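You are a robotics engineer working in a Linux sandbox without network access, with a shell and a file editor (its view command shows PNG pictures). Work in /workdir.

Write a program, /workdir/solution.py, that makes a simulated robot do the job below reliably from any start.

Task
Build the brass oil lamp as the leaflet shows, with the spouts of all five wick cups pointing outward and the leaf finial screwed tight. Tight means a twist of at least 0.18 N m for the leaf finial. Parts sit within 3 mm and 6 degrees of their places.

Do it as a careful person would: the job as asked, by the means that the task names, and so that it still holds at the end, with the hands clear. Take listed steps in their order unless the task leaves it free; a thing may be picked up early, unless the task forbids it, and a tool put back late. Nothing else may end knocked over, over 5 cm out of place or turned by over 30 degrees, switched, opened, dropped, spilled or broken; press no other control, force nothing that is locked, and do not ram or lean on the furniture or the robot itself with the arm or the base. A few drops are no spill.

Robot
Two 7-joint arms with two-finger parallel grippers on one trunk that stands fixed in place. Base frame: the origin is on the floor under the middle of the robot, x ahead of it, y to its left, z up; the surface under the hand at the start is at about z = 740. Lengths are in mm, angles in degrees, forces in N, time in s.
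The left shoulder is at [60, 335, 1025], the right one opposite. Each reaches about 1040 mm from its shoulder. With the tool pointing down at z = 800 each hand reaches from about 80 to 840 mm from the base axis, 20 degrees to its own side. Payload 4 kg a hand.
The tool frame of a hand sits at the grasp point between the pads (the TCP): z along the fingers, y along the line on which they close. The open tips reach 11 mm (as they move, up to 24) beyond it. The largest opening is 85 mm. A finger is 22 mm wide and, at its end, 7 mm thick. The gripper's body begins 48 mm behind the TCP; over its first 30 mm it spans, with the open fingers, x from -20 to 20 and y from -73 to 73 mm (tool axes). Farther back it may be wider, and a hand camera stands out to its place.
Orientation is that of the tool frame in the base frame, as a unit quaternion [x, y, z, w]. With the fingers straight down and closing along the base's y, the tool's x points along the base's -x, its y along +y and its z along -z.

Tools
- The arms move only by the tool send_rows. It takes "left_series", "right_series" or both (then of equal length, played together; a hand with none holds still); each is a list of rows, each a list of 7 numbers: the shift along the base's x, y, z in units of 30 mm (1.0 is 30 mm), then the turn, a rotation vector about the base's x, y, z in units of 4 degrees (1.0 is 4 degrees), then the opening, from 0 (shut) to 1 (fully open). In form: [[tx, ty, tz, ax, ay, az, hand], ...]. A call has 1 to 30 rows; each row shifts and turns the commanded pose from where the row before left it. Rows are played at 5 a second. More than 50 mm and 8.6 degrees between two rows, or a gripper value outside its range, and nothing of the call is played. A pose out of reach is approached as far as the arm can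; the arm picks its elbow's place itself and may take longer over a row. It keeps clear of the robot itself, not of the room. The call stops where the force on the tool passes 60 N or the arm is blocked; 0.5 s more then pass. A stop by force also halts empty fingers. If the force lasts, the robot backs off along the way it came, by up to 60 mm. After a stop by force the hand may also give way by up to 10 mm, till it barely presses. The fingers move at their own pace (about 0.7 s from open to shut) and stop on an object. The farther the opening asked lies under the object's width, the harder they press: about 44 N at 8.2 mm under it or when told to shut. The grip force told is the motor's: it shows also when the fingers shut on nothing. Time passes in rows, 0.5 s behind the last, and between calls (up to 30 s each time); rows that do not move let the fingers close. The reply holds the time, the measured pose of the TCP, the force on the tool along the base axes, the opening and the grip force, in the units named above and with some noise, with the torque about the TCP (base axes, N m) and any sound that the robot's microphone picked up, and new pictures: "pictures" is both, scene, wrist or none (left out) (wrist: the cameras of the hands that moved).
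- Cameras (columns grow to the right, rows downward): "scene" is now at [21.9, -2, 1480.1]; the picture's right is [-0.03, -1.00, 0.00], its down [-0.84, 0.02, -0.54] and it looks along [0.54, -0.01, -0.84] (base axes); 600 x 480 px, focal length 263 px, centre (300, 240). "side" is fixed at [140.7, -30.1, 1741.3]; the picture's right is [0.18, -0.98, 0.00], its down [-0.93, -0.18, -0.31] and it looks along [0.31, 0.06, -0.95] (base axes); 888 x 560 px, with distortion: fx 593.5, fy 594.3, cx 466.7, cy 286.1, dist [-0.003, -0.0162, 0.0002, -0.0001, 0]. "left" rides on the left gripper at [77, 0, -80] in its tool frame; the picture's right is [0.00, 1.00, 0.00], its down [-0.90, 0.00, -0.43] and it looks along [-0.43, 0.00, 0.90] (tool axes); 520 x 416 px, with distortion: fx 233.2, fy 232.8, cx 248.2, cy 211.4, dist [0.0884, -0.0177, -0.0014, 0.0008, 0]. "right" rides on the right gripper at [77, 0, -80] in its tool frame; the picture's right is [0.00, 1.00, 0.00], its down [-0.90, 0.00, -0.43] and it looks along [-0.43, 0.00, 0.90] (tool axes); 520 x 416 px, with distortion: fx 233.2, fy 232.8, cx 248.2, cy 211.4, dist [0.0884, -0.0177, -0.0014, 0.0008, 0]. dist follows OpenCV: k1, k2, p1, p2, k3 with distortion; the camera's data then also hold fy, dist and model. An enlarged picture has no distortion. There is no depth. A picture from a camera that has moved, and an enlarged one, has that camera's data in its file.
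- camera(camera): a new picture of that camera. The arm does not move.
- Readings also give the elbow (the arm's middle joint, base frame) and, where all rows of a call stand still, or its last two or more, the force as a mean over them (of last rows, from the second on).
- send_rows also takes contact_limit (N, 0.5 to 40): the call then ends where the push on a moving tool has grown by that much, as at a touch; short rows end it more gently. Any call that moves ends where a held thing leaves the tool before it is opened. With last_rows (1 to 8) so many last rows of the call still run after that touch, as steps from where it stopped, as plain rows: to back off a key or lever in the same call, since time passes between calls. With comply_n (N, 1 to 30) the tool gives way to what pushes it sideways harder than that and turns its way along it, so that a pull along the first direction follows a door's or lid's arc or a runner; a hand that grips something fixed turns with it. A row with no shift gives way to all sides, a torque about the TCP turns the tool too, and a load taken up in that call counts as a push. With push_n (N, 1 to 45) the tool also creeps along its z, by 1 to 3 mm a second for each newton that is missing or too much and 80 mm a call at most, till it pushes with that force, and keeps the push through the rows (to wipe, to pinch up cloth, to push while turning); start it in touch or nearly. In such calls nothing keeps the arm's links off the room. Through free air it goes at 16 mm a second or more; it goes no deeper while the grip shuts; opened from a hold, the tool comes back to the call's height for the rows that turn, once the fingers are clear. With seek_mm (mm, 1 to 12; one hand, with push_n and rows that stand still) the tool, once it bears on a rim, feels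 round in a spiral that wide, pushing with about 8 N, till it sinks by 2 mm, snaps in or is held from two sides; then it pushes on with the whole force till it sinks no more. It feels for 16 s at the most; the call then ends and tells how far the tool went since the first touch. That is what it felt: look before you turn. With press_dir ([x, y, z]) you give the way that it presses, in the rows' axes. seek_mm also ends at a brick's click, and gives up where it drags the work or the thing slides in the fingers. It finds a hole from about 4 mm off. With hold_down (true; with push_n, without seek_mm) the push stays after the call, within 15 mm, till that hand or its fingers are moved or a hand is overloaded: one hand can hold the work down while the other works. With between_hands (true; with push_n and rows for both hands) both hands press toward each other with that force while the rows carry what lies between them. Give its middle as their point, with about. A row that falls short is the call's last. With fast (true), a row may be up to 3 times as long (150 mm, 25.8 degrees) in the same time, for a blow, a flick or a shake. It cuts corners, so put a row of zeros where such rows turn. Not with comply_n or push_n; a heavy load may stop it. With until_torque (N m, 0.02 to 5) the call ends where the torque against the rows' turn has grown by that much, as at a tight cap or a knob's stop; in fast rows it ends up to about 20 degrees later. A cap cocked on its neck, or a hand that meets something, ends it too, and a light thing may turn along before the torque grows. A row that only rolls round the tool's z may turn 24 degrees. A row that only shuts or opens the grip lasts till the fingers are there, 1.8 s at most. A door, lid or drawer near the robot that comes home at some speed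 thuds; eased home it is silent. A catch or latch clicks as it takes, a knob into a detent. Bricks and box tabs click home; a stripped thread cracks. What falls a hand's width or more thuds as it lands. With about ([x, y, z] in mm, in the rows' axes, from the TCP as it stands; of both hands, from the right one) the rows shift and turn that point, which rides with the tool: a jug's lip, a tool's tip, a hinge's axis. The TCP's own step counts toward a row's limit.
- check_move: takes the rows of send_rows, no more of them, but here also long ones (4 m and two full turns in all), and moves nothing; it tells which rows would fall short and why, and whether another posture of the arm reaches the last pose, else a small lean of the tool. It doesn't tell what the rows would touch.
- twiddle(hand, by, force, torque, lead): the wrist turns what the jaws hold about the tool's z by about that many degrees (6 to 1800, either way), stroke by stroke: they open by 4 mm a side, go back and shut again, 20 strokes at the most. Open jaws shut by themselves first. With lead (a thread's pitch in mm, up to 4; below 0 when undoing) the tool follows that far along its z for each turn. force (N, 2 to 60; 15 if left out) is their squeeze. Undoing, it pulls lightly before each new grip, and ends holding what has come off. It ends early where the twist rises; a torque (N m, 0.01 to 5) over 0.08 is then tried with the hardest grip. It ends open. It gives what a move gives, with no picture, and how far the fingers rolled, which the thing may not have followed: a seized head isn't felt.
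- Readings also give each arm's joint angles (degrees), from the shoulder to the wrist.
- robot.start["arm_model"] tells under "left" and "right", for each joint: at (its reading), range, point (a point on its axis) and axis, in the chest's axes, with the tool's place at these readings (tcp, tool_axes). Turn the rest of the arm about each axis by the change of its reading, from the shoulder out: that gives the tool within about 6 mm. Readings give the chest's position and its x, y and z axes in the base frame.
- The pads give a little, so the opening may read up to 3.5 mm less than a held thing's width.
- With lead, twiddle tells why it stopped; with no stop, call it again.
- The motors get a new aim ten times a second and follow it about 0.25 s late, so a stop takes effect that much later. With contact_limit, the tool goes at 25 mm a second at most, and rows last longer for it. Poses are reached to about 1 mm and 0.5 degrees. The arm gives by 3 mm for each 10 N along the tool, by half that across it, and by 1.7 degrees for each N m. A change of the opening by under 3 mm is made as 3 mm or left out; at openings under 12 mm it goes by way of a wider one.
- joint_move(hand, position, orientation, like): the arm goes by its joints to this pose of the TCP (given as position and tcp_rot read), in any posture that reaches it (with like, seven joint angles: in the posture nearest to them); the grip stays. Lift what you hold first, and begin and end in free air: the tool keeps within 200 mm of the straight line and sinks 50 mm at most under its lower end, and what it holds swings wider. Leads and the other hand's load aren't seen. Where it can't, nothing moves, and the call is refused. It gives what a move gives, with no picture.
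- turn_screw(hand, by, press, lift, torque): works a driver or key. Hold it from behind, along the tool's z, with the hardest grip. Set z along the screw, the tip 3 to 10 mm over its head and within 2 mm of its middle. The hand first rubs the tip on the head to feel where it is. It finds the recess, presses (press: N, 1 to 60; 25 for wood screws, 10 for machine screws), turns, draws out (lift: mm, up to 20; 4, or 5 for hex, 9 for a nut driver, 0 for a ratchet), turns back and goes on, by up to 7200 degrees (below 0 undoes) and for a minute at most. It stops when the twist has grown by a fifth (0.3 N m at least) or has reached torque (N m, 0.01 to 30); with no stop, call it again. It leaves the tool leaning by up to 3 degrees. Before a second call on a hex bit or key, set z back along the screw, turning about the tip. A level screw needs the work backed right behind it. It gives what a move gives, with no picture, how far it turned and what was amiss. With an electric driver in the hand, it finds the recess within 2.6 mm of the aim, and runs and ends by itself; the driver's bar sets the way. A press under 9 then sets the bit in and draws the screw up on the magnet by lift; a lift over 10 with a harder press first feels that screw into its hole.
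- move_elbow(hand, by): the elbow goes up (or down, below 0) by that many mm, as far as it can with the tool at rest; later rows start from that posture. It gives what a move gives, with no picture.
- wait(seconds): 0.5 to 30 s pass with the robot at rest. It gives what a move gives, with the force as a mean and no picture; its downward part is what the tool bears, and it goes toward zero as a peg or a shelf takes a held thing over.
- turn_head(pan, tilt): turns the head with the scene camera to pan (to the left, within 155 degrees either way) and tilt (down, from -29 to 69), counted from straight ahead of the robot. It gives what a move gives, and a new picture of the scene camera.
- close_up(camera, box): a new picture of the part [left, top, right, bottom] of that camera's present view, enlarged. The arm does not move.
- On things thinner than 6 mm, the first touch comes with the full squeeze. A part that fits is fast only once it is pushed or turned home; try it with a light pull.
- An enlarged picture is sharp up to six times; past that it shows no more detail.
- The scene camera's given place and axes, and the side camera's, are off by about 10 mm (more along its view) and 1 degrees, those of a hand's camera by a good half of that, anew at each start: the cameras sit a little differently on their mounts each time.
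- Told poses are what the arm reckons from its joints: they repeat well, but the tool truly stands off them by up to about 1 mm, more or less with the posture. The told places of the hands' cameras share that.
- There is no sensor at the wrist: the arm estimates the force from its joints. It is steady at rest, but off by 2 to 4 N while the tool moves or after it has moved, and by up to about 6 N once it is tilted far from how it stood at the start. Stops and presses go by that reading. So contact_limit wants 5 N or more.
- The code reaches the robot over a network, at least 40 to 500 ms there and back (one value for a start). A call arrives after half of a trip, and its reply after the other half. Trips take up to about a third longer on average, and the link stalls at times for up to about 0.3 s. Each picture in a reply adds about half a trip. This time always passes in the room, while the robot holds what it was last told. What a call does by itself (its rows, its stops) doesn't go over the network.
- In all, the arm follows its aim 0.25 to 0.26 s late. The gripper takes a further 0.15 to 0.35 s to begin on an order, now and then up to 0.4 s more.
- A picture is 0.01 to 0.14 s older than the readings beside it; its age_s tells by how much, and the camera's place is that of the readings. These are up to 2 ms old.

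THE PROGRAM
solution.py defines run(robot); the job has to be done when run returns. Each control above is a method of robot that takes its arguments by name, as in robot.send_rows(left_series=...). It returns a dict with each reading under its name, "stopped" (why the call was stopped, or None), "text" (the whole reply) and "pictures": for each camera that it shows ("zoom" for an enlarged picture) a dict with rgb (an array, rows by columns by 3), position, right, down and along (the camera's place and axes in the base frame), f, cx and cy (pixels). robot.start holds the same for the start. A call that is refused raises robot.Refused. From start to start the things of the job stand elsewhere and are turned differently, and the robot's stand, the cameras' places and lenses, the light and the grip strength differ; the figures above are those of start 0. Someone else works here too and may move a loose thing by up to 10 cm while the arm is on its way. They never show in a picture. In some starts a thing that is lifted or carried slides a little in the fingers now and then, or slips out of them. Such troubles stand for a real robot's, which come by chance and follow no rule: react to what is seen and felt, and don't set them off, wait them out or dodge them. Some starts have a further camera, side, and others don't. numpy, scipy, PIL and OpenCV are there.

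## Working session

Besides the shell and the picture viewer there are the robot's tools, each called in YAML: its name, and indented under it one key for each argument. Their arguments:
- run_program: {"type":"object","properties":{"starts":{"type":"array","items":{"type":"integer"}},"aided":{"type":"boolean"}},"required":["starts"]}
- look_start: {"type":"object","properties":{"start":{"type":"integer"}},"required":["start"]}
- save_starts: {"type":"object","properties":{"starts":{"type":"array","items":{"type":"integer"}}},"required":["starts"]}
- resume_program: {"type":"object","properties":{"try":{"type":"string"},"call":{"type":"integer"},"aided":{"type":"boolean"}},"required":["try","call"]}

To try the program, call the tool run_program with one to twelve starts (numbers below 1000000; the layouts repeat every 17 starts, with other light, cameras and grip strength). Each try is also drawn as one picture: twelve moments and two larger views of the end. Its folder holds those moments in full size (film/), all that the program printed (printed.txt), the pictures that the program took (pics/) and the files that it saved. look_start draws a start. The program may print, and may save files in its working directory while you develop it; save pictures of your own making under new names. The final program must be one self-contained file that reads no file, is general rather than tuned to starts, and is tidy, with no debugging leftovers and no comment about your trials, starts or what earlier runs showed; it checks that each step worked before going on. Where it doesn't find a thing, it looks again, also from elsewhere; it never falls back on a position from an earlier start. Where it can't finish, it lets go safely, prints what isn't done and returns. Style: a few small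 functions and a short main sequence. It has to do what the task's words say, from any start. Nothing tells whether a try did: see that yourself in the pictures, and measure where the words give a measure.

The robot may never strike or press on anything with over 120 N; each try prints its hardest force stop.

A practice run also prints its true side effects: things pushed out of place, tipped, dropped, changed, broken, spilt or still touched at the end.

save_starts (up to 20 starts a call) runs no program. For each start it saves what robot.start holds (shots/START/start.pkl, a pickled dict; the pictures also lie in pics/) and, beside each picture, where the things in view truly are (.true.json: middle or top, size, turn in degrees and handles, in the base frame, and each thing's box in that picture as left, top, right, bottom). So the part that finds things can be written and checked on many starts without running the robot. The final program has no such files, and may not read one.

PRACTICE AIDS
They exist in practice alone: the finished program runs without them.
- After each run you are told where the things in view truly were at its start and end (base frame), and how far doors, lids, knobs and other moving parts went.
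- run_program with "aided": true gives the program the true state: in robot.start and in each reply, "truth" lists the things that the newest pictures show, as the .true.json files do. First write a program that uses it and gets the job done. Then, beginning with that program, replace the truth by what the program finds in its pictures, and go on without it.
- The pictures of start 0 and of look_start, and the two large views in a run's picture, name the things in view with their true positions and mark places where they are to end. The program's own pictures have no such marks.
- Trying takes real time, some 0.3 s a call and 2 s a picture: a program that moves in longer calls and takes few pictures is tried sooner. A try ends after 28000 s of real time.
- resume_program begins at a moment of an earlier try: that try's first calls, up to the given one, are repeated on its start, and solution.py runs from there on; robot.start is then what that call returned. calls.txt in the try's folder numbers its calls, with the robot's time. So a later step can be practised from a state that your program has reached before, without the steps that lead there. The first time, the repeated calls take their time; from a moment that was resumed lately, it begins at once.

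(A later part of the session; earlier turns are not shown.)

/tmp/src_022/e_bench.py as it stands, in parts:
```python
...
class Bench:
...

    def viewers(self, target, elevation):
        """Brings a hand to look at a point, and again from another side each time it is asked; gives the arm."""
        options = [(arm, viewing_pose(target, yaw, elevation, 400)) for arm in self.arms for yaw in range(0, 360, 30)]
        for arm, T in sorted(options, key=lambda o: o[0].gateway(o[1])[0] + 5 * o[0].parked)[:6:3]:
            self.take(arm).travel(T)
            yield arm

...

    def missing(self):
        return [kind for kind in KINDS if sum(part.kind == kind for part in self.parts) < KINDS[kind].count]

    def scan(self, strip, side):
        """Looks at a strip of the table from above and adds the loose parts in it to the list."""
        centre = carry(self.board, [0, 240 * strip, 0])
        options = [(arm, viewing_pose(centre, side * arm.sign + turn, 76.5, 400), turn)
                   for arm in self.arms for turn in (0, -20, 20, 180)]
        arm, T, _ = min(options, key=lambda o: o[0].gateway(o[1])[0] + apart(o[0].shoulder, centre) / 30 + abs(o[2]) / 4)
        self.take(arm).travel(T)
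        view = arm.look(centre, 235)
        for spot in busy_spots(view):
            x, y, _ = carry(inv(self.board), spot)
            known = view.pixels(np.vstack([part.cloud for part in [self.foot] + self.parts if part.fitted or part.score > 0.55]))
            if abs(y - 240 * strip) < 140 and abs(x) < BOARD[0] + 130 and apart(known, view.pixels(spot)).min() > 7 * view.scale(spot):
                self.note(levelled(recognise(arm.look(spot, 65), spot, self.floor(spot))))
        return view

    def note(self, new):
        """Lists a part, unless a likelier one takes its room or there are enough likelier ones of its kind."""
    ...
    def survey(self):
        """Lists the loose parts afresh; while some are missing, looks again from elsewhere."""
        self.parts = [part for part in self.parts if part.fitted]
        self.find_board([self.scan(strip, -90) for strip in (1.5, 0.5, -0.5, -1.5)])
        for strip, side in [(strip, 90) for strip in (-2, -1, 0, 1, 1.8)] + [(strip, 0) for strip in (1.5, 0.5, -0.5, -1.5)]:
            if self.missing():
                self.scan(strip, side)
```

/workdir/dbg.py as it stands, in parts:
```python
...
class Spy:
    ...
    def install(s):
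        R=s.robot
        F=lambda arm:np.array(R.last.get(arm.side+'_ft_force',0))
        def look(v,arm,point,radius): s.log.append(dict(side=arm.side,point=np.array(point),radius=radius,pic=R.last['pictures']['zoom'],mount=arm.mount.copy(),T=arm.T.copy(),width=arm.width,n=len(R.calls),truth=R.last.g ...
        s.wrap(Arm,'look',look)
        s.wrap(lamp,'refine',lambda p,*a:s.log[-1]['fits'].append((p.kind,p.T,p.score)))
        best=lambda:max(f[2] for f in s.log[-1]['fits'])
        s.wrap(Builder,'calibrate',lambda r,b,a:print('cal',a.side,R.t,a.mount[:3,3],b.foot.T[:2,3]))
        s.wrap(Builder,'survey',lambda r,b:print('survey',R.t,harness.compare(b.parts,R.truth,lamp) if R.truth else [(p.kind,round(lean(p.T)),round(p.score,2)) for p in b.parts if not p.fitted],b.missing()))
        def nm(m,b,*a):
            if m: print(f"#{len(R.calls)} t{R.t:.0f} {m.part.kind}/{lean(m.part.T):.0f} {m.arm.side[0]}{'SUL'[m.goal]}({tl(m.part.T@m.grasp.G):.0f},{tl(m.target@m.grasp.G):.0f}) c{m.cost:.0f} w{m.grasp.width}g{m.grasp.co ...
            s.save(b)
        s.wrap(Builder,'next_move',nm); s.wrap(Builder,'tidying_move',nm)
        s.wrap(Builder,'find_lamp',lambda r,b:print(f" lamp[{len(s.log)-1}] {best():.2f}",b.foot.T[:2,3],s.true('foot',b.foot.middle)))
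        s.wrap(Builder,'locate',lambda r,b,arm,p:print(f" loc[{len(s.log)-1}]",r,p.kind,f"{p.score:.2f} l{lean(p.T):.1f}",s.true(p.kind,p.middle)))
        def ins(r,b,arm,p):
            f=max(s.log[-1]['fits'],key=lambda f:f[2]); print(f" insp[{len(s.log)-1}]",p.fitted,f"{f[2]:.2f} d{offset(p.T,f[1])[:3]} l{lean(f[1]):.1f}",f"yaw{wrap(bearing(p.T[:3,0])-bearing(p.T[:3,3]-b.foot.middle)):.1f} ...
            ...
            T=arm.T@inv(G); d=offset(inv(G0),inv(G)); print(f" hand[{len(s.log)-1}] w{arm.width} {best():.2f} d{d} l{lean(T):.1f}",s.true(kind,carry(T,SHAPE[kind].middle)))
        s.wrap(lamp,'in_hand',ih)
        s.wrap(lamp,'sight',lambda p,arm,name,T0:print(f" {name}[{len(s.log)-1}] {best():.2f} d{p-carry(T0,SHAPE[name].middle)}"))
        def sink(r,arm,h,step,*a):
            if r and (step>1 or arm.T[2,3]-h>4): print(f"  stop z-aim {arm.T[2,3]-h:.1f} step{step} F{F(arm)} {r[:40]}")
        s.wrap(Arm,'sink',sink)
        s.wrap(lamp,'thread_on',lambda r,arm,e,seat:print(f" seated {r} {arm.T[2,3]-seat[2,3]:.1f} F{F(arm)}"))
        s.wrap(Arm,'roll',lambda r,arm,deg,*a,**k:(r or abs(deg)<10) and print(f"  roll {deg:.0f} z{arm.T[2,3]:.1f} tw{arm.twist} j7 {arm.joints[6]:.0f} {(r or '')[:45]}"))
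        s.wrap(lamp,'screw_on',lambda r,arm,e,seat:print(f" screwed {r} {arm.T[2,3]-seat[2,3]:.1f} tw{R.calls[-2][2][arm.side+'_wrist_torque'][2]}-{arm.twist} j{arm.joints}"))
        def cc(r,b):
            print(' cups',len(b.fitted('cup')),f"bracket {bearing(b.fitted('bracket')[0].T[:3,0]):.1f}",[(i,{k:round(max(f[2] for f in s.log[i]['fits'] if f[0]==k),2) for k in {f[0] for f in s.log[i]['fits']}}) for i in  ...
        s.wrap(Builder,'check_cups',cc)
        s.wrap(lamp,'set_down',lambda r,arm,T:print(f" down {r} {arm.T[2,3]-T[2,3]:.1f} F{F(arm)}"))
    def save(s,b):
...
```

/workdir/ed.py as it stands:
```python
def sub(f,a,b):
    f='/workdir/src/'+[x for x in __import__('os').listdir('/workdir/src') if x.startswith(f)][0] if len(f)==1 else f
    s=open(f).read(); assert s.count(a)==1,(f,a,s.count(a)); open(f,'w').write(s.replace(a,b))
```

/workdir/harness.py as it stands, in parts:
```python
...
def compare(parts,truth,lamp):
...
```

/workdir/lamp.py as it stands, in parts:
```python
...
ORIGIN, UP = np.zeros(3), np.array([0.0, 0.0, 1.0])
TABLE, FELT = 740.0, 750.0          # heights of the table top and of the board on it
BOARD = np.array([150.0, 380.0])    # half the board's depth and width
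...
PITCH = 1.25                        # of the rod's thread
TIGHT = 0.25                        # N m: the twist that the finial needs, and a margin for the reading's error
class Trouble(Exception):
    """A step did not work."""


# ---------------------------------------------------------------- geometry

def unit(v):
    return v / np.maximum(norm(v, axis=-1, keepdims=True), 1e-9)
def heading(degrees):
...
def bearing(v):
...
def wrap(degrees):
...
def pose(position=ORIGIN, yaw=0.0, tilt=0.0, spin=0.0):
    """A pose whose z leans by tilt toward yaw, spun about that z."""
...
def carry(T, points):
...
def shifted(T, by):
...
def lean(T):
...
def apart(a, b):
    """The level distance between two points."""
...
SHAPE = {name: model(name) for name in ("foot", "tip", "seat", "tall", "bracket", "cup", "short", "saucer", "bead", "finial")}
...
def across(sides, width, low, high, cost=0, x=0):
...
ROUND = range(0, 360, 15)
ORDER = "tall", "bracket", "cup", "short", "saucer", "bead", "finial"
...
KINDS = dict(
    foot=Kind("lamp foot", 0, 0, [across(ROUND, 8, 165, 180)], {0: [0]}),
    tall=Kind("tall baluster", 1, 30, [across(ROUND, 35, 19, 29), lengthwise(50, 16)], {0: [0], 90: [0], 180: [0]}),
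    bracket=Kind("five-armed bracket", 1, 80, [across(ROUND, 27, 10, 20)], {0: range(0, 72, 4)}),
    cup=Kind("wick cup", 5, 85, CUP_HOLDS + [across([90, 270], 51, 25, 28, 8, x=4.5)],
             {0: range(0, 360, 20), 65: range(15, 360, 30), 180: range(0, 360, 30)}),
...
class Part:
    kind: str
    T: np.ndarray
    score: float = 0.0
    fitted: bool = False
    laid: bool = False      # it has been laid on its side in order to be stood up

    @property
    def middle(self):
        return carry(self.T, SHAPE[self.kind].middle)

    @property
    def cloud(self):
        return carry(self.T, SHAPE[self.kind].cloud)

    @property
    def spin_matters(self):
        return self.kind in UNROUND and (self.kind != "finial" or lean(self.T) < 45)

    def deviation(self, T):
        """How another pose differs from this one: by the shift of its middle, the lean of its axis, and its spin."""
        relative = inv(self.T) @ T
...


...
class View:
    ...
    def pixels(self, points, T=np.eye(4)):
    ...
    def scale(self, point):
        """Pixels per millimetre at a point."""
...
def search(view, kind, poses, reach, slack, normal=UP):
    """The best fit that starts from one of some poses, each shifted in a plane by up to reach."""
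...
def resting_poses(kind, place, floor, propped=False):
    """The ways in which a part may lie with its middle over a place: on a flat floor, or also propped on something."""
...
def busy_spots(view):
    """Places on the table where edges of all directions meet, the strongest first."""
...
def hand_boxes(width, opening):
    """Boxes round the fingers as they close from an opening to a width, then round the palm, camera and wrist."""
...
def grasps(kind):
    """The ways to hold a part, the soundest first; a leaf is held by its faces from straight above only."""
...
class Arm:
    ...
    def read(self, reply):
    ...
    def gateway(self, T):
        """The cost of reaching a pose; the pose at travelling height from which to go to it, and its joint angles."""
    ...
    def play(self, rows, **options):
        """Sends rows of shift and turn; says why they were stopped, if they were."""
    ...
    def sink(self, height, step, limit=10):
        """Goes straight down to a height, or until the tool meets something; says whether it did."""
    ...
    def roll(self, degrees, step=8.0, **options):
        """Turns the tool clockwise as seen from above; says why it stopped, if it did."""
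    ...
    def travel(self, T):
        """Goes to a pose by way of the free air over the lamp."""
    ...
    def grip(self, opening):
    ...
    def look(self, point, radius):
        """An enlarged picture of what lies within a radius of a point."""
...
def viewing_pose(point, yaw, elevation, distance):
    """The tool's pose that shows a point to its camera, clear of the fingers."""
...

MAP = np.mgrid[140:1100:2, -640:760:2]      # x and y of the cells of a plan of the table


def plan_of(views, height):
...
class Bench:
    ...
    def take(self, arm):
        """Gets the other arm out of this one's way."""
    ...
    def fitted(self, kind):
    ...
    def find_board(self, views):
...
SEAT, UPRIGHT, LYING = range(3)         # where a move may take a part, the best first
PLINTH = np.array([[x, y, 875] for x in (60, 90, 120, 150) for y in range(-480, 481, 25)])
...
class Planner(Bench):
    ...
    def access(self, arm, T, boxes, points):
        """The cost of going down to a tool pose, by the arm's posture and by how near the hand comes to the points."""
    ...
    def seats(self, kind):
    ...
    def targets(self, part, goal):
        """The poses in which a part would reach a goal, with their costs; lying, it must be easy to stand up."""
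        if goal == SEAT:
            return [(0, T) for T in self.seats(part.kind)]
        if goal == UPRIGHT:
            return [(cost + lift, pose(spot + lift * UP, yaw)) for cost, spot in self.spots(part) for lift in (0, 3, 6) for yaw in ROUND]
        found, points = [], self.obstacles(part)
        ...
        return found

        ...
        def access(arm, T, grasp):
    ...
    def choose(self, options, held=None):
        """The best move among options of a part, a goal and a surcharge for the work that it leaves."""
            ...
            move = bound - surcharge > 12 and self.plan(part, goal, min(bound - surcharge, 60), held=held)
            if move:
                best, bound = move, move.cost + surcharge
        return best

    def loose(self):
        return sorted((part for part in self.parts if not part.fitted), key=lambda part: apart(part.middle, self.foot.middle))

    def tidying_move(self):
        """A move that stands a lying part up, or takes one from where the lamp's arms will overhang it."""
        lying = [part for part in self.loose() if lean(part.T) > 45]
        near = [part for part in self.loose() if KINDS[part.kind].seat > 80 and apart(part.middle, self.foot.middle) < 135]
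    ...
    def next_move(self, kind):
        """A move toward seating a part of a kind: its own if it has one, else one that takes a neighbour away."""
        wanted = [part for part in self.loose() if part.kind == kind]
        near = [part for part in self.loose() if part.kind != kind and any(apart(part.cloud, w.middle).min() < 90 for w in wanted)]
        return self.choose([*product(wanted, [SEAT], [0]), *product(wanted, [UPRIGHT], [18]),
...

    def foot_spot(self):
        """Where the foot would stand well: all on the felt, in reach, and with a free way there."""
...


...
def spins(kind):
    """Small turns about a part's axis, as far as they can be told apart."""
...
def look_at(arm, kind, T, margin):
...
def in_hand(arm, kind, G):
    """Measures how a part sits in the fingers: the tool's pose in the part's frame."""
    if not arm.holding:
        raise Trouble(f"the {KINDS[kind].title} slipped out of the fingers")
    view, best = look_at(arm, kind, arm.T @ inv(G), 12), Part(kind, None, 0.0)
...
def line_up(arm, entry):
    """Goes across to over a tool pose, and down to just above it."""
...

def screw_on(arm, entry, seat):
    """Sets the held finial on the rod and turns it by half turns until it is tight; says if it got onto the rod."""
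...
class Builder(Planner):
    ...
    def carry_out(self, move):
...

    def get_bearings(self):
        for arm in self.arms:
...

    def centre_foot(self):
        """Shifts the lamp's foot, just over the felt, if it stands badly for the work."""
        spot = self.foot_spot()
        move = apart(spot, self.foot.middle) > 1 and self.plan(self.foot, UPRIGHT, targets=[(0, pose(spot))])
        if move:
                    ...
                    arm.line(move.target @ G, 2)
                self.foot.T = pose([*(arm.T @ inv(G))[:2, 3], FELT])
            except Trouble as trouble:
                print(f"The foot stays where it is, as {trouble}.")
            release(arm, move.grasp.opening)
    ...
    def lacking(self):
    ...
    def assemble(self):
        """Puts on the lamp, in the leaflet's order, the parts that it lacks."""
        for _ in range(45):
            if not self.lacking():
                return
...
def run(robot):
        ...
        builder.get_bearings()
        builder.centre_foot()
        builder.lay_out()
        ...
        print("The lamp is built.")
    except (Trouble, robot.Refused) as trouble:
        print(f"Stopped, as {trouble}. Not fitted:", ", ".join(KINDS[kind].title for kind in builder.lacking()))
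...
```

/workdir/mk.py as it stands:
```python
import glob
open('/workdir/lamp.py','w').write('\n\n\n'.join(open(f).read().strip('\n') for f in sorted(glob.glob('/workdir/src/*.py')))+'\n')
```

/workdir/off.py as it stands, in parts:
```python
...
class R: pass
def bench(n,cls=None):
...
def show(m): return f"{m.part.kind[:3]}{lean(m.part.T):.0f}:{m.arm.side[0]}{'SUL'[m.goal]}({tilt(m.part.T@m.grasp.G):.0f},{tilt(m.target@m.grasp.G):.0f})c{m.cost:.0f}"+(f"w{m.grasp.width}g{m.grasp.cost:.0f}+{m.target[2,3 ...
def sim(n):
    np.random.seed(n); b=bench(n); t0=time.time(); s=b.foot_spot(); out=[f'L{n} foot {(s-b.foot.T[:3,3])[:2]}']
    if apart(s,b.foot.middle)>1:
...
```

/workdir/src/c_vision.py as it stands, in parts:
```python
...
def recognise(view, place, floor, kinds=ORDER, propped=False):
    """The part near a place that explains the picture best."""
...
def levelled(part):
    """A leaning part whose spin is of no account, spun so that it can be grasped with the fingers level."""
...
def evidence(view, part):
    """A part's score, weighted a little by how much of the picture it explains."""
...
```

```bash
cd /workdir; python3 - <<'E'
from ed import sub
# ---- bench
sub('e','''    def scan(self, strip, side):
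        """Looks at a strip of the table from above and adds the loose parts in it to the list."""
''','''    def identify(self, arm, spot, thorough):
        """Has a close look at a spot and lists what lies there; thorough also tries the missing parts at any lean."""
        view, floor = arm.look(spot, 65), self.floor(spot)
        part = recognise(view, spot, floor)
        if thorough and 0.22 < part.score < 0.55 and self.missing():
            part = max(part, recognise(view, spot, floor, self.missing(), True), key=lambda part: evidence(view, part))
        self.note(levelled(part))

    def scan(self, strip, side, thorough=False):
        """Looks at a strip of the table from above and adds the loose parts in it to the list."""
''')
sub('e','''                self.note(levelled(recognise(arm.look(spot, 65), spot, self.floor(spot))))
''','''                self.identify(arm, spot, thorough)
''')
sub('e','''        """Lists the loose parts afresh; while some are missing, looks again from elsewhere."""
        self.parts = [part for part in self.parts if part.fitted]
''','''        """Lists the loose parts; while some are missing, looks again from elsewhere."""
''')
sub('e','''                self.scan(strip, side)
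''','''                self.scan(strip, side, thorough=True)
        for arm in self.viewers(carry(self.foot.T, 20 * UP), 35, 4) if self.missing() else ():
            for yaw in range(0, 360, 30):
                spot = carry(self.foot.T, 80 * heading(yaw) + 12 * UP)
                if self.missing() and (spot - self.foot.middle) @ (arm.T[:3, 3] - self.foot.middle) > 0:
                    self.identify(arm, spot, True)
''')
s=open('src/e_bench.py').read(); print(s[s.index('    def viewers'):s.index('    def missing')])
E
cat src/g_build.py | sed -n 95,215p
```

```text
    def viewers(self, target, elevation):
        """Brings a hand to look at a point, and again from another side each time it is asked; gives the arm."""
        options = [(arm, viewing_pose(target, yaw, elevation, 400)) for arm in self.arms for yaw in range(0, 360, 30)]
        for arm, T in sorted(options, key=lambda o: o[0].gateway(o[1])[0] + 5 * o[0].parked)[:6:3]:
            self.take(arm).travel(T)
            yield arm

    def find_lamp(self):
        """Looks whether the lamp has been shifted, from a second side if need be."""
        target = carry(self.foot.T, 40 * UP)
        for arm in self.viewers(target, 45):
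            rough = search(arm.look(target, 200), "foot", [self.foot.T], 120, (5, 5, 0.5, 0.1, 0.1, 0.01))
            seen = search(arm.look(rough.middle, 125), "foot", [rough.T], 8, (3, 3, 0.5, 0.1, 0.1, 0.01))
            if seen.score > 0.3:
                by = (seen.middle - self.foot.middle) * [1, 1, 0]
                for part in [self.foot] + [part for part in self.parts if part.fitted]:
                    part.T = shifted(part.T, by)
                return


            arm.roll(5, 1.1)
        twist = arm.twist
        arm.grip(44)
        if twist - arm.twist > TIGHT:
            if arm.T[2, 3] > seat[2, 3] + 3.5:
                raise Trouble("the finial got tight above its seat")
            return True
        if not stopped:
            arm.roll(-180)
            arm.play([[0, 0, -PITCH / 2, 0, 0, 0]])
        arm.grip(0)
    arm.grip(44)
    raise Trouble("the finial did not get tight")


class Builder(Planner):
    """Carries the moves out and deals with what goes wrong."""

    def locate(self, arm, part):
        """Measures a loose part again from where the hand stands; says whether it lies as was thought."""
        view, floor = look_at(arm, part.kind, part.T, 25), self.floor(part.middle)
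        seen = search(view, part.kind, [part.T @ spin for spin in spins(part.kind)], 12, (3, 3, 2, 4, 4, 4))
        other = recognise(view, part.middle, floor)
        if evidence(view, other) > 1.15 * evidence(view, seen):
            seen = other
        if lean(seen.T) < 6 and abs(seen.T[2, 3] - floor) < 4:
            stood = search(view, seen.kind, [pose([*seen.middle[:2], floor], bearing(seen.T[:3, 0]))], 3, (2, 2, 1, 0.01, 0.01, 2))
            seen = stood if stood.score > 0.9 * seen.score else seen
        shift, tilt, spin = part.deviation(seen.T)
        as_thought = seen.kind == part.kind and shift < 6 and tilt < 8 and (abs(spin) < 10 or not seen.spin_matters)
        if seen.score < (0.36 if as_thought else 0.45):
            raise Trouble(f"the {KINDS[part.kind].title} is no longer where it was")
        part.T = seen.T @ pose(spin=-spin) if as_thought and not seen.spin_matters else levelled(seen).T
        part.kind, part.score = seen.kind, seen.score
        return as_thought

    def seat_seen(self, arm, kind, seat):
        """A seat's pose, put right by the sight of its peg or the rod's tip."""
        if kind == "cup":
            peg = sight(arm, "seat", shifted(seat, -5 * UP))
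            return pose([*peg[:2], seat[2, 3]], bearing(peg - self.foot.middle))
        return shifted(seat, (sight(arm, "tip", self.foot.T) - seat[:3, 3]) * [1, 1, 0])

    def deliver(self, move):
        """Takes the held part to its target, or to another if it has slid in the fingers; gives the move as made."""
        arm, part = move.arm, move.part
        for _ in range(4):
            G, target = move.grasp.G, move.target
            over = sighting_pose(part.kind, target, G) if move.goal == SEAT else shifted(target @ G, HOVER * UP)
            arm.travel(over)
            G = in_hand(arm, part.kind, G)
            shift, tilt, spin = Part(part.kind, inv(move.grasp.G)).deviation(inv(G))
            if shift > 5 or tilt > 8:
                options = [(part, goal, 18 * goal) for goal in range(move.goal, LYING + 1)]
                move = self.choose(options, held=(arm, replace(move.grasp, G=G)))
                if move is None:
                    break
                continue
            target = target @ pose(spin=spin)
            if move.goal != SEAT:
                arrived = set_down(arm, target @ G)
            else:
                target = self.seat_seen(arm, part.kind, target)
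                arrived = (screw_on if part.kind == "finial" else thread_on)(arm, at_entry(part.kind, target) @ G, target @ G)
            if arrived:
                return replace(move, target=target @ pose(spin=Part(part.kind, target).deviation(arm.T @ inv(G))[2]))
            arm.line(shifted(arm.T, UP * (over - arm.T)[2, 3]), 6)
        raise Trouble(f"the {KINDS[part.kind].title} did not get to its place")

    def inspect(self, arm, part):
        """Looks at a seated part; one that is seen to sit wrongly counts as loose again."""
        view = look_at(arm, part.kind, part.T, 20)
        seen = search(view, part.kind, [part.T @ spin for spin in spins(part.kind)], 8, (2, 2, 1, 2, 2, 3))
        shift, tilt, spin = part.deviation(seen.T)
        part.fitted = seen.score < 0.55 or (shift < 4 and tilt < 7 and (abs(spin) < 3.5 or part.kind != "cup"))
        part.T = part.T @ pose(spin=spin * (seen.score > 0.45)) if part.fitted else seen.T

    def carry_out(self, move):
        arm, part, grasp = self.take(move.arm), move.part, move.grasp
        arm.grip(grasp.opening)
        arm.travel(shifted(part.T @ grasp.G, HOVER * UP))
        if not self.locate(arm, part):
            return
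        clasp(arm, part.T @ grasp.G, grasp)
        picked = arm.T
        try:
            arm.line(shifted(arm.T, HOVER * UP), 15)
            move = self.deliver(replace(move, grasp=replace(grasp, G=inv(part.T) @ picked)))
        except Trouble:
            if arm.holding:
                put_back(arm, picked)
            release(arm, grasp.opening)
            raise
        release(arm, grasp.opening)
        part.T, part.laid = move.target, move.goal == LYING
        (self.inspect if move.goal == SEAT else self.locate)(arm, part)

    def check_cups(self):
        """Looks from above how the bracket is turned, and which of its pegs bear a cup."""
        bracket, = self.fitted("bracket")
        arm = next(self.viewers(bracket.middle, 76))
        if not self.fitted("saucer"):
            poses = [bracket.T @ pose(spin=spin) for spin in range(-36, 36, 4)]
            seen = search(arm.look(bracket.middle, 100), "bracket", poses, 5, (2, 2, 0.5, 0.1, 0.1, 3))
            bracket.T = bracket.T @ pose(spin=bracket.deviation(seen.T)[2] * (seen.score > 0.3))
        self.parts = [part for part in self.parts if part not in self.fitted("cup")]
        for T in self.seats("cup"):
            view = look_at(arm, "cup", T, 20)
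            cup = search(view, "cup", [T @ spin for spin in spins("cup")], 8, (2, 2, 1, 2, 2, 3))
            peg = search(view, "seat", [shifted(T, -5 * UP)], 6, (2, 2, 0.5, 0.3, 0.3, 0.01))
            if evidence(view, cup) > evidence(view, peg):
                self.parts.append(Part("cup", T, cup.score, fitted=True))

    def attempt(self, move):
        """Carries a move out; where it goes wrong, takes stock of the table again."""
        try:
            self.carry_out(move)
        except Trouble as trouble:
            print(f"Looking again, as {trouble}.")
            self.failed.append(move.part.T @ move.grasp.G)
            self.find_lamp()
```

```bash
cd /workdir; python3 - <<'E'
from ed import sub
s=open('src/e_bench.py').read()
s=s[:s.index('    def viewers')]+'''    def viewers(self, target, elevation, distance=400):
        """Brings a hand to look at a point, from up to three sides in turn; gives the arm each time."""
        options = [(arm, yaw, viewing_pose(target, yaw, elevation, distance))
                   for arm in self.arms for yaw in range(0, 360, 30)]
        options = [option for option in options if option[0].gateway(option[2])[0] < np.inf]
        while options:
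            arm, yaw, T = min(options, key=lambda option: option[0].gateway(option[2])[0] + 5 * option[0].parked)
            options = [option for option in options if abs(wrap(option[1] - yaw)) > 90]
            self.take(arm).travel(T)
            yield arm

    def shift_lamp(self, foot):
        """Notes that the lamp now stands where this pose of its foot says."""
        by = (foot - self.foot.T)[:3, 3] * [1, 1, 0]
        for part in [self.foot] + [part for part in self.parts if part.fitted]:
            part.T = shifted(part.T, by)

    def find_lamp(self):
        """Looks where the lamp stands, from another side if need be; gives the arm that sees it."""
        target = carry(self.foot.T, 40 * UP)
        for arm in self.viewers(target, 45):
            rough = search(arm.look(target, 200), "foot", [self.foot.T], 120, (5, 5, 0.5, 0.1, 0.1, 0.01))
            seen = search(arm.look(rough.middle, 125), "foot", [rough.T], 8, (3, 3, 0.5, 0.1, 0.1, 0.01))
            if seen.score > 0.3:
                self.shift_lamp(seen.T)
                return arm
        raise Trouble("the lamp does not show")

    def missing(self):
        return [kind for kind in ORDER if sum(part.kind == kind for part in self.parts) < KINDS[kind].count]

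    def note(self, new):
        """Lists a part, unless a likelier one takes its room or there are enough likelier ones of its kind."""
        kept = [part for part in self.parts if part.fitted]
        for part in sorted([part for part in self.parts + [new] if not part.fitted], key=lambda part: -part.score):
            crowded = any(norm(other.cloud - part.middle, axis=1).min() < 9 for other in kept)
            if part.score > 0.42 and not crowded and sum(other.kind == part.kind for other in kept) < KINDS[part.kind].count:
                kept.append(part)
        self.parts = kept

    def explore(self, arm, centre, thorough):
        """Lists the loose parts in a strip across the table; thorough also tries the missing ones at any lean."""
        view = arm.look(centre, 235)
        for spot in busy_spots(view):
            x, y, _ = abs((spot - centre) @ self.board[:3, :3])
            known = np.vstack([part.cloud for part in [self.foot] + self.parts if part.fitted or part.score > 0.55])
            if x < 280 and y < 140 and apart(view.pixels(known), view.pixels(spot)).min() > 7 * view.scale(spot):
                close = arm.look(spot, 65)
                found = [recognise(close, spot, self.floor(spot))]
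                if thorough and 0.22 < found[0].score < 0.55 and self.missing():
                    found.append(recognise(close, spot, self.floor(spot), self.missing(), propped=True))
                self.note(levelled(max(found, key=lambda part: evidence(close, part))))
        return view

    def scan(self, strip, side, thorough=False):
        """Explores one of the table's strips from above."""
        centre = carry(self.board, [0, 240 * strip, 0])
        options = [(arm, viewing_pose(centre, side * arm.sign + turn, 76.5, 400), turn)
                   for arm in self.arms for turn in (0, -20, 20, 180)]
        arm, T, _ = min(options, key=lambda o: o[0].gateway(o[1])[0] + apart(o[0].shoulder, centre) / 30 + abs(o[2]) / 4)
        self.take(arm).travel(T)
        return self.explore(arm, centre, thorough)

    def survey(self, known=()):
        """Lists the loose parts afresh, beside some known ones; while any is missing, looks again from elsewhere."""
        self.parts = [part for part in self.parts if part.fitted] + list(known)
        self.find_board([self.scan(strip, -90) for strip in STRIPS])
        for strip, side in [*product((-2, -1, 0, 1, 1.8), [90]), *product(STRIPS, [0])]:
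            if self.missing():
                self.scan(strip, side, thorough=True)
        viewers = self.viewers(carry(self.foot.T, 40 * UP), 45)
        while self.missing() and (arm := next(viewers, None)):
            self.explore(arm, self.foot.T[:3, 3], thorough=True)
'''
s=s.replace('''of a plan of the table
''','''of a plan of the table
STRIPS = 1.5, 0.5, -0.5, -1.5               # across the board, counted from its middle
''',1)
open('src/e_bench.py','w').write(s)

sub('a','''    """A step did not work."""
''','''    """A step did not work."""


class Stuck(Exception):
    """A step did not work and cannot be tried again."""
''')
sub('d','''    @property
    def holding(self):
        return self.aim == 0 and self.width > 0.6
''','''    def rest(self):
        """Stands still for a moment; gives the mean twist about the vertical."""
        self.play(np.zeros((4, 6)))
        return self.twist

    def holds(self):
        """Whether something is between the shut fingers."""
        self.rest()
        return self.aim == 0 and self.width > 0.6
''')
sub('g','''    if not arm.holding:
        raise Trouble(f"the {KINDS[kind].title} slipped''','''    if not arm.holds():
        raise Trouble(f"the {KINDS[kind].title} slipped''')
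s=open('src/g_build.py').read()
i,j=s.index('def screw_on'),s.index('class Builder')
s=s[:i]+'''def tighten(arm):
    """Turns the held finial on slowly and lets go; gives the twist that it bore."""
    arm.roll(8, 1.1)
    twist = arm.rest()
    arm.grip(44)
    return twist - arm.rest()


def screw_on(arm, entry, seat):
    """Sets the held finial on the rod and turns it by half turns until it is tight; says if it got onto the rod."""
    line_up(arm, entry)
    arm.sink(entry[2, 3] - 9, 1.0, 6)
    if arm.T[2, 3] > entry[2, 3] - 2 or not arm.holds():
        return False
    start = bearing(arm.T[:3, 0])
    while arm.width > 0.6 and arm.T[2, 3] > seat[2, 3] - 4:
        if not arm.roll(wrap(bearing(arm.T[:3, 0]) - start + 90) + 90, until_torque=TIGHT + 0.05):
            arm.grip(44)
            arm.roll(-180)
            arm.play([[0, 0, -PITCH / 2, 0, 0, 0]])
        elif tighten(arm) > TIGHT:
            return True
        arm.grip(0)
    arm.grip(44)
    raise Stuck("the finial does not get tight")


'''+s[j:]
i,j=s.index('    def check_cups'),s.index('    def get_bearings')
s=s[:i]+'''    def check_seat(self, arm, kind):
        """Looks whether a part has fallen down the rod; gives it if it rests there short of being fitted."""
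        seat = Part(kind, self.seats(kind)[0])
        poses = [seat.T @ pose(lift * UP, spin) for lift in (0, 7) for spin in KINDS[kind].rests[0]]
        seen = search(look_at(arm, kind, seat.T, 25), kind, poses, 2, (1, 1, 2, 1, 1, 3))
        shift, _, spin = seat.deviation(seen.T)
        if seen.score > 0.5 and shift < 3 and kind != "finial":
            self.parts.append(Part(kind, seat.T @ pose(spin=spin), seen.score, fitted=True))
        elif seen.score > 0.5:
            yield seen

    def check_cups(self):
        """Looks from above how the bracket is turned and which pegs bear a cup; gives the cups that sit askew."""
        bracket, = self.fitted("bracket")
        arm = next(self.viewers(bracket.middle, 76, 320))
        if not self.fitted("saucer"):
            poses = [bracket.T @ pose(spin=spin) for spin in range(-36, 36, 4)]
            seen = search(arm.look(bracket.middle, 100), "bracket", poses, 5, (2, 2, 0.5, 0.1, 0.1, 3))
            bracket.T = bracket.T @ pose(spin=bracket.deviation(seen.T)[2] * (seen.score > 0.3))
        self.parts = [part for part in self.parts if part not in self.fitted("cup")]
        for T in self.seats("cup"):
            view = look_at(arm, "cup", T, 20)
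            cup = search(view, "cup", [T @ pose(spin=spin) for spin in range(0, 360, 6)], 8, (2, 2, 1, 2, 2, 3))
            peg = search(view, "seat", [shifted(T, -5 * UP)], 6, (2, 2, 0.5, 0.3, 0.3, 0.01))
            if cup.score > 0.6 and self.askew(cup) > 4.5:
                yield cup
            elif evidence(view, cup) > evidence(view, peg):
                self.parts.append(Part("cup", T, cup.score, fitted=True))

    def take_stock(self):
        """Looks over the lamp and the table again."""
        arm, kind = self.find_lamp(), self.lacking()[0]
        on_lamp = [] if kind == "cup" else list(self.check_seat(arm, kind))
        self.survey(on_lamp + (list(self.check_cups()) if self.fitted("bracket") else []))

    def attempt(self, move):
        """Carries a move out; where it goes wrong, takes stock."""
        try:
            self.carry_out(move)
        except Trouble as trouble:
            print(f"Looking again, as {trouble}.")
            self.failed.append(move.part.T @ move.grasp.G)
            self.take_stock()

'''+s[j:]
i,j=s.index('    def inspect'),s.index('    def carry_out')
s=s[:i]+'''    def askew(self, cup):
        """By how much a cup's spout misses the way out from the lamp's middle."""
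        return abs(wrap(bearing(cup.T[:3, 0]) - bearing(cup.T[:3, 3] - self.foot.middle)))

    def inspect(self, arm, part):
        """Looks at a part that was felt to be seated; if it is seen to sit wrongly it counts as loose again."""
        view = look_at(arm, part.kind, part.T, 20)
        seen = search(view, part.kind, [part.T @ spin for spin in spins(part.kind)], 8, (2, 2, 1, 2, 2, 3))
        shift, tilt, spin = part.deviation(seen.T)
        part.fitted = seen.score < 0.55 or (shift < 4 and tilt < 7 and (part.kind != "cup" or self.askew(seen) < 3.2))
        part.T = part.T @ pose(spin=spin * (seen.score > 0.45)) if part.fitted else seen.T
        if part.kind == "finial" and not part.fitted:
            raise Stuck("the finial is tight but not on its seat")

'''+s[j:]
open('src/g_build.py','w').write(s)
sub('g','''            if arm.holding:
                put_back''','''            if arm.holds():
                put_back''')
sub('g','''    def centre_foot(self):
        """Shifts the lamp's foot, just over the felt, if it stands badly for the work."""
        spot = self.foot_spot()
''','''    def make_room(self, wanted=()):
        """Shifts the lamp, just over the felt, if it stands badly for the work or in the way of wanted parts."""
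        spot = self.foot_spot(wanted)
''')
sub('g','''                self.foot.T = pose([*(arm.T @ inv(G))[:2, 3], FELT])
''','''                self.shift_lamp(arm.T @ inv(G))
''')
sub('g','The foot stays where','The lamp stays where')
sub('g','builder.centre_foot()','builder.make_room()')
sub('g','''            if move is None:
                self.survey()
                move = self.next_move(kind)
            if move is None:
                raise Trouble(f"no {KINDS[kind].title} is in sight and within reach")
            self.attempt(move)
''','''            if move:
                setbacks = 0
                self.attempt(move)
            elif setbacks < 2:
                setbacks += 1
                self.make_room(self.loose(kind))
                self.take_stock()
            else:
                raise Trouble(f"no {KINDS[kind].title} is in sight and within reach")
''')
sub('g','''        for _ in range(45):
''','''        setbacks = 0
        for _ in range(50):
''')
sub('g','except (Trouble, robot.Refused) as','except (Trouble, Stuck, robot.Refused) as')
# planner
sub('f','''    def loose(self):
        return sorted((part for part in self.parts if not part.fitted), key=lambda part: apart(part.middle, self.foot.middle))
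''','''    def loose(self, *kinds):
        """The loose parts, of some kinds or of all, the nearest to the lamp first."""
        parts = [part for part in self.parts if not part.fitted and part.kind in (kinds or ORDER)]
        return sorted(parts, key=lambda part: apart(part.middle, self.foot.middle))
''')
sub('f','''        wanted = [part for part in self.loose() if part.kind == kind]
''','''        wanted = self.loose(kind)
''')
s=open('src/f_plan.py').read()
s=s[:s.index('    def foot_spot')]+'''    def foot_spot(self, wanted):
        """Where the lamp would stand well: all on the felt, in reach, off the wanted parts, and with a free way there."""
        here = self.foot.T[:3, 3]
        ways = np.array([[x, y, 0] for x in range(-200, 201, 10) for y in range(-200, 201, 10)])
        grid, ways = here + ways, ways[:, None]
        others = np.vstack([PLINTH] + [part.cloud[::8] for part in self.loose()]) - here
        nearest = np.clip((others * ways).sum(2) / (norm(ways, axis=2) ** 2 + 1e-9), 0, 1)[..., None] * ways
        blocked = (apart(nearest, others) < np.minimum(68, apart(others, ORIGIN) - 1)).any(1)
        inside = (BOARD - abs(carry(inv(self.board), grid)[:, :2])).min(1)
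        near, far = np.sort([apart(grid, arm.shoulder) for arm in self.arms], axis=0)
        cost = (np.maximum(55 - inside, 0) / 2 + np.maximum(abs(near - 470) - 120, 0) / 3 + np.maximum(far - 660, 0) / 20
                + np.maximum(105 - apart(ways, others).min(1), 0) / 8
                + sum(np.maximum(170 - apart(grid, part.middle), 0) / 3 for part in wanted))
        return grid[(cost + (apart(grid, here) > 0) * (5 + apart(grid, here) / 30 + 1e3 * blocked)).argmin()]
'''
open('src/f_plan.py','w').write(s)
sub('f','''        if goal == SEAT:
            return [(0, T) for T in self.seats(part.kind)]
''','''        if goal == SEAT:
            load = sum((cup.T[:3, 0] for cup in self.fitted("cup")), ORIGIN)
            return [(15 * (part.kind == "cup" and norm(load + T[:3, 0]) > 1.3), T) for T in self.seats(part.kind)]
''')
sub('f','''        """The poses in which a part would reach a goal, with their costs; lying, it must be easy to stand up."""''','''        """The poses in which a part would reach a goal, with their costs.

        Cups are best seated so that the bracket stays in balance; a part is best laid so that it is easy to stand up.
        """''')
sub('b','across(ROUND, 8, 165, 180)','across(ROUND, 8, 176, 192)')
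s=open('dbg.py').read()
s=s.replace("harness.compare(b.parts,R.truth,lamp) if R.truth else [(p.kind,round(lean(p.T)),round(p.score,2)) for p in b.parts if not p.fitted]","' '.join(f'{p.kind[:3]}/{lean(p.T):.0f}:{p.score:.2f}' for p in b.loose())").replace("lambda r,b:print('survey'","lambda r,b,*a:print('survey'")
i,j=s.index("        def cc(r,b):"),s.index("        s.wrap(lamp,'set_down'")
s=s[:i]+"""        s.wrap(lamp,'tighten',lambda r,arm:print(f"  tighten {r:.2f}"))
        s.wrap(Builder,'take_stock',lambda r,b:print(' stock',b.lacking()[:1],len(b.fitted('cup')),'cups'))
        s.wrap(Builder,'make_room',lambda r,b,*a:print(' room',b.foot.T[:2,3]))
        s.wrap(Builder,'askew',lambda r,b,c:print(f"  askew {r:.1f} {c.score:.2f}"))
"""+s[j:]
s=s.replace(""" tw{R.calls[-2][2][arm.side+'_wrist_torque'][2]}-{arm.twist}""","")
open('dbg.py','w').write(s)
s=open('off.py').read().replace('b.foot_spot()','b.foot_spot(())'); open('off.py','w').write(s)
E
python3 mk.py; python3 -c "import lamp,dbg"; grep -n "holding" lamp.py; python3 -m pyflakes lamp.py 2>&1 | head
cat > off2.py <<'E'
"""offline: can each kind be stood up from each resting pose?  python3 off2.py kind tilt,... n"""
from off import *
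def trial(a):
    kind,tl,seed=a; rng=np.random.default_rng(seed); b=bench(int(rng.choice([1,5,7,9,12,15])))
    s=b.foot_spot(()); b.foot.T=pose(s)
    part=[p for p in b.parts if p.kind==kind][0]; b.parts.remove(part)
    while True:
        c=carry(b.board,[rng.uniform(-170,170),rng.uniform(-380,380),0])
        P=pose(c,rng.uniform(0,360),tl,rng.uniform(0,360) if kind!='finial' else 76)@pose(-SHAPE[kind].middle)
        cl=carry(P,SHAPE[kind].cloud); P=shifted(P,-UP*(cl[:,2]-b.floor(cl,-3)).min())
        if min(apart(p.cloud,c).min() for p in b.parts+[b.foot])>SHAPE[kind].radius+12: break
    part=levelled(Part(kind,P,1)); b.parts.append(part); out=[f"{kind}{tl} {carry(inv(b.board),c)[:2].round()}"]
    for _ in range(4):
        if lean(part.T)<45: return None if len(out)<4 else ' '.join(out)
        m=b.choose([(part,UPRIGHT,0),(part,LYING,22+40*part.laid)])
        if m is None: return ' '.join(out+['NONE'])
        out.append(show(m)); part.T=m.target; part.laid=m.goal==LYING
        if kind=='finial' and part.laid: part.T=min((T for T in resting_poses('finial',part.middle,FELT) if lean(T)>100),key=lambda T:norm(T[:3,2]-m.target[:3,2]))
        part.T=levelled(part).T
    return ' '.join(out+['LOOP'])
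if __name__=='__main__':
    import multiprocessing as mp
    for k in KINDS: grasps(k)
    n=int(sys.argv[1]); jobs=[(a.split(':')[0],int(t),s) for a in sys.argv[2:] for t in a.split(':')[1].split(',') for s in range(n)]
    t0=time.time()
    for o in mp.Pool(2).imap(trial,jobs):
        if o: print(o,flush=True)
    print(len(jobs),'trials',round(time.time()-t0),'s')
E
timeout 560 python3 off2.py 8 cup:65,90,115,150,180
```

```text
python3.13: No module named pyflakes
cup150 [ -78. -349.] NONE
cup180 [ -78. -349.] NONE
cup180 [-26. 249.] NONE
cup180 [-69. 239.] NONE
cup180 [-131.  -83.] NONE
cup180 [  4. 362.] NONE
cup180 [161. 302.] NONE
cup180 [ -53. -100.] NONE
cup180 [-19.   3.] NONE
40 trials 120 s
```

```bash
cd /workdir; python3 - <<'E'
from ed import sub
sub('b','CUP_HOLDS + [across([90, 270], 51, 25, 28, 8, x=4.5)],','CUP_HOLDS,')
sub('b','''for a in (1, 10, 20, 30, 40)]
''','''for a in (1, 10, 20, 30, 40)] + [
    across(ROUND, 22, 0, 3, 4), across([90, 270], 51, 25, 28, 12, x=4.5)]
''')
E
python3 mk.py; sed -i 's/return None if len(out)<4 else/return None if len(out)<int(os.environ.get("V",4)) else/' off2.py; V=0 timeout 560 python3 off2.py 8 cup:150,180; timeout 500 python3 off2.py 6 tall:110,180 short:70,110,180 bead:70,110,145,180 finial:80,102,115 saucer:157,180 bracket:180
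```

```text
cup150 [ -78. -349.] cup150:lL(-65,26)c24w22g8+14 cup65:lU(40,-24)c8w42g0+0
cup150 [-26. 249.] cup150:lL(36,-49)c26w42g2+10 cup65:rU(7,-57)c14w42g0+0
cup150 [-69. 239.] cup150:lL(26,-60)c20w42g6+10 cup65:lU(-31,33)c9w42g2+0
cup150 [-131.  -83.] cup150:rL(15,-70)c29w42g2+10 cup65:lU(8,-57)c14w42g1+0
cup150 [  4. 362.] cup150:lL(26,-60)c39w42g6+10 cup65:lU(8,-57)c10w42g0+0
cup150 [161. 302.] cup150:rL(-65,25)c25w22g4+10 cup65:rU(-31,33)c24w51g12+0
cup150 [ -53. -100.] cup150:rL(27,-59)c21w42g1+14 cup65:rU(8,-57)c12w42g0+0
cup150 [-19.   3.] cup150:lL(26,-60)c15w42g0+14 cup65:lU(-19,45)c8w42g0+0
cup180 [ -78. -349.] cup180:rL(45,-70)c27w22g4+14 cup65:rU(-19,45)c9w42g0+0
cup180 [-26. 249.] cup180:lL(45,-71)c40w22g10+14 cup65:rU(8,-57)c12w42g0+0
cup180 [-69. 239.] cup180:rL(45,-70)c30w22g6+10 cup65:rU(-19,45)c21w51g12+0
cup180 [-131.  -83.] cup180:rL(45,-70)c41w22g6+10 cup65:rU(-19,45)c22w51g12+0
cup180 [  4. 362.] cup180:rL(45,-70)c56w22g6+10 cup65:lU(-4,-68)c36w51g12+0
cup180 [161. 302.] cup180:rL(-66,49)c52w22g12+10 cup65:rU(31,-33)c24w51g12+0
cup180 [ -53. -100.] cup180:rL(45,-70)c39w22g6+10 cup65:lU(8,-57)c14w42g0+0
cup180 [-19.   3.] cup180:rL(45,-70)c37w22g4+14 cup65:rU(20,-45)c9w42g0+0
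16 trials 66 s
bead70 [-40. -70.] NONE
bead110 [-40. -70.] NONE
bead145 [-40. -70.] NONE
finial102 [-89. 229.] NONE
finial115 [-152.  -89.] NONE
saucer157 [ -78. -349.] NONE
saucer157 [ 153. -270.] NONE
saucer157 [-69. 239.] NONE
saucer157 [ 161. -153.] NONE
saucer157 [  4. 362.] NONE
saucer157 [161. 302.] NONE
saucer180 [ -78. -349.] NONE
saucer180 [ 153. -270.] NONE
saucer180 [-69. 239.] NONE
saucer180 [ 161. -153.] NONE
saucer180 [  4. 362.] NONE
saucer180 [161. 302.] NONE
bracket180 [-159.  175.] NONE
bracket180 [-26. 249.] NONE
bracket180 [  4. 297.] NONE
bracket180 [ 30. 181.] NONE
bracket180 [-40. 182.] NONE
bracket180 [ -2. 134.] NONE
90 trials 61 s
```

```bash
cd /workdir; python3 - <<'E'
from ed import sub
sub('f','''                later = min(self.access(arm, tool, hand_boxes(30, 44), points) for arm in self.arms)
''','''                later = min(self.access(arm, tool, hand_boxes(30, 44), points) for arm in self.arms)
                later += 12 * abs(T[2, 1]) * (part.kind == "cup")
''')
E
python3 mk.py; cat solution.py; timeout 500 python3 off.py 5 7 8 10 13 14 16 | cut -c1-260
```

```text
import sys; sys.path.insert(0,"/workdir")
from dbg import *
def run(robot): main(robot,tail=300)
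{'foot': 16920, 'tall': 21520, 'bracket': 5278, 'cup': 26420, 'short': 19944, 'saucer': 8832, 'bead': 20208, 'finial': 20492} 4.697187185287476
L5 foot [0. 0.] cup65:rU(2,-63)c37w51g20+0 fin102:rU(-57,45)c31w26g8+6 | 15s
L7 foot [0. 0.] tal90:rU(-57,33)c13w35g0+0 fin102:rL(12,2)c12w26g0+13 fin102:lU(34,-68)c25w26g2+6 | bea36:lS(8,-24)c25w27g7+166 14s
L8 foot [-120.   60.] foo0:lU(-12,-12)c5 cup0:lU(-0,-0)c11 cup65:lU(7,-57)c33w42g10+0 fin103:rU(35,-68)c33w26g2+6 | cup0:rS(45,45)c30 fin0:rU(-0,-0)c4 16s
L10 foot [0. 0.] cup65:lU(6,-57)c30w51g12+0 cup65:rU(8,-57)c26w42g7+0 fin91:rU(23,-68)c26w26g1+6 sho92:lU(35,-57)c22w27g0+0 | 14s
L13 foot [0. 0.] cup65:rU(7,-57)c20w42g2+0 fin102:rL(-12,-12)c18w26g4+15 fin102:rU(34,-68)c22w26g2+6 cup65:rU(4,-57)c20w42g6+0 | 13s
L14 foot [0. 0.] cup65:lU(19,-45)c35w51g13+0 fin91:rL(1,12)c17w26g0+15 fin102:rU(34,-68)c28w26g2+6 | 16s
L16 foot [0. 0.] bea0:lU(-0,-0)c4 cup65:lU(2,-63)c16w42g1+0 sho92:lL(-2,-2)c8w27g0+15 sho92:rU(29,-63)c14w27g0+0 fin103:rL(13,2)c14w26g0+13 fin102:rU(34,-68)c31w26g2+6 | cup0:rU(-0,-0)c4 18s
```

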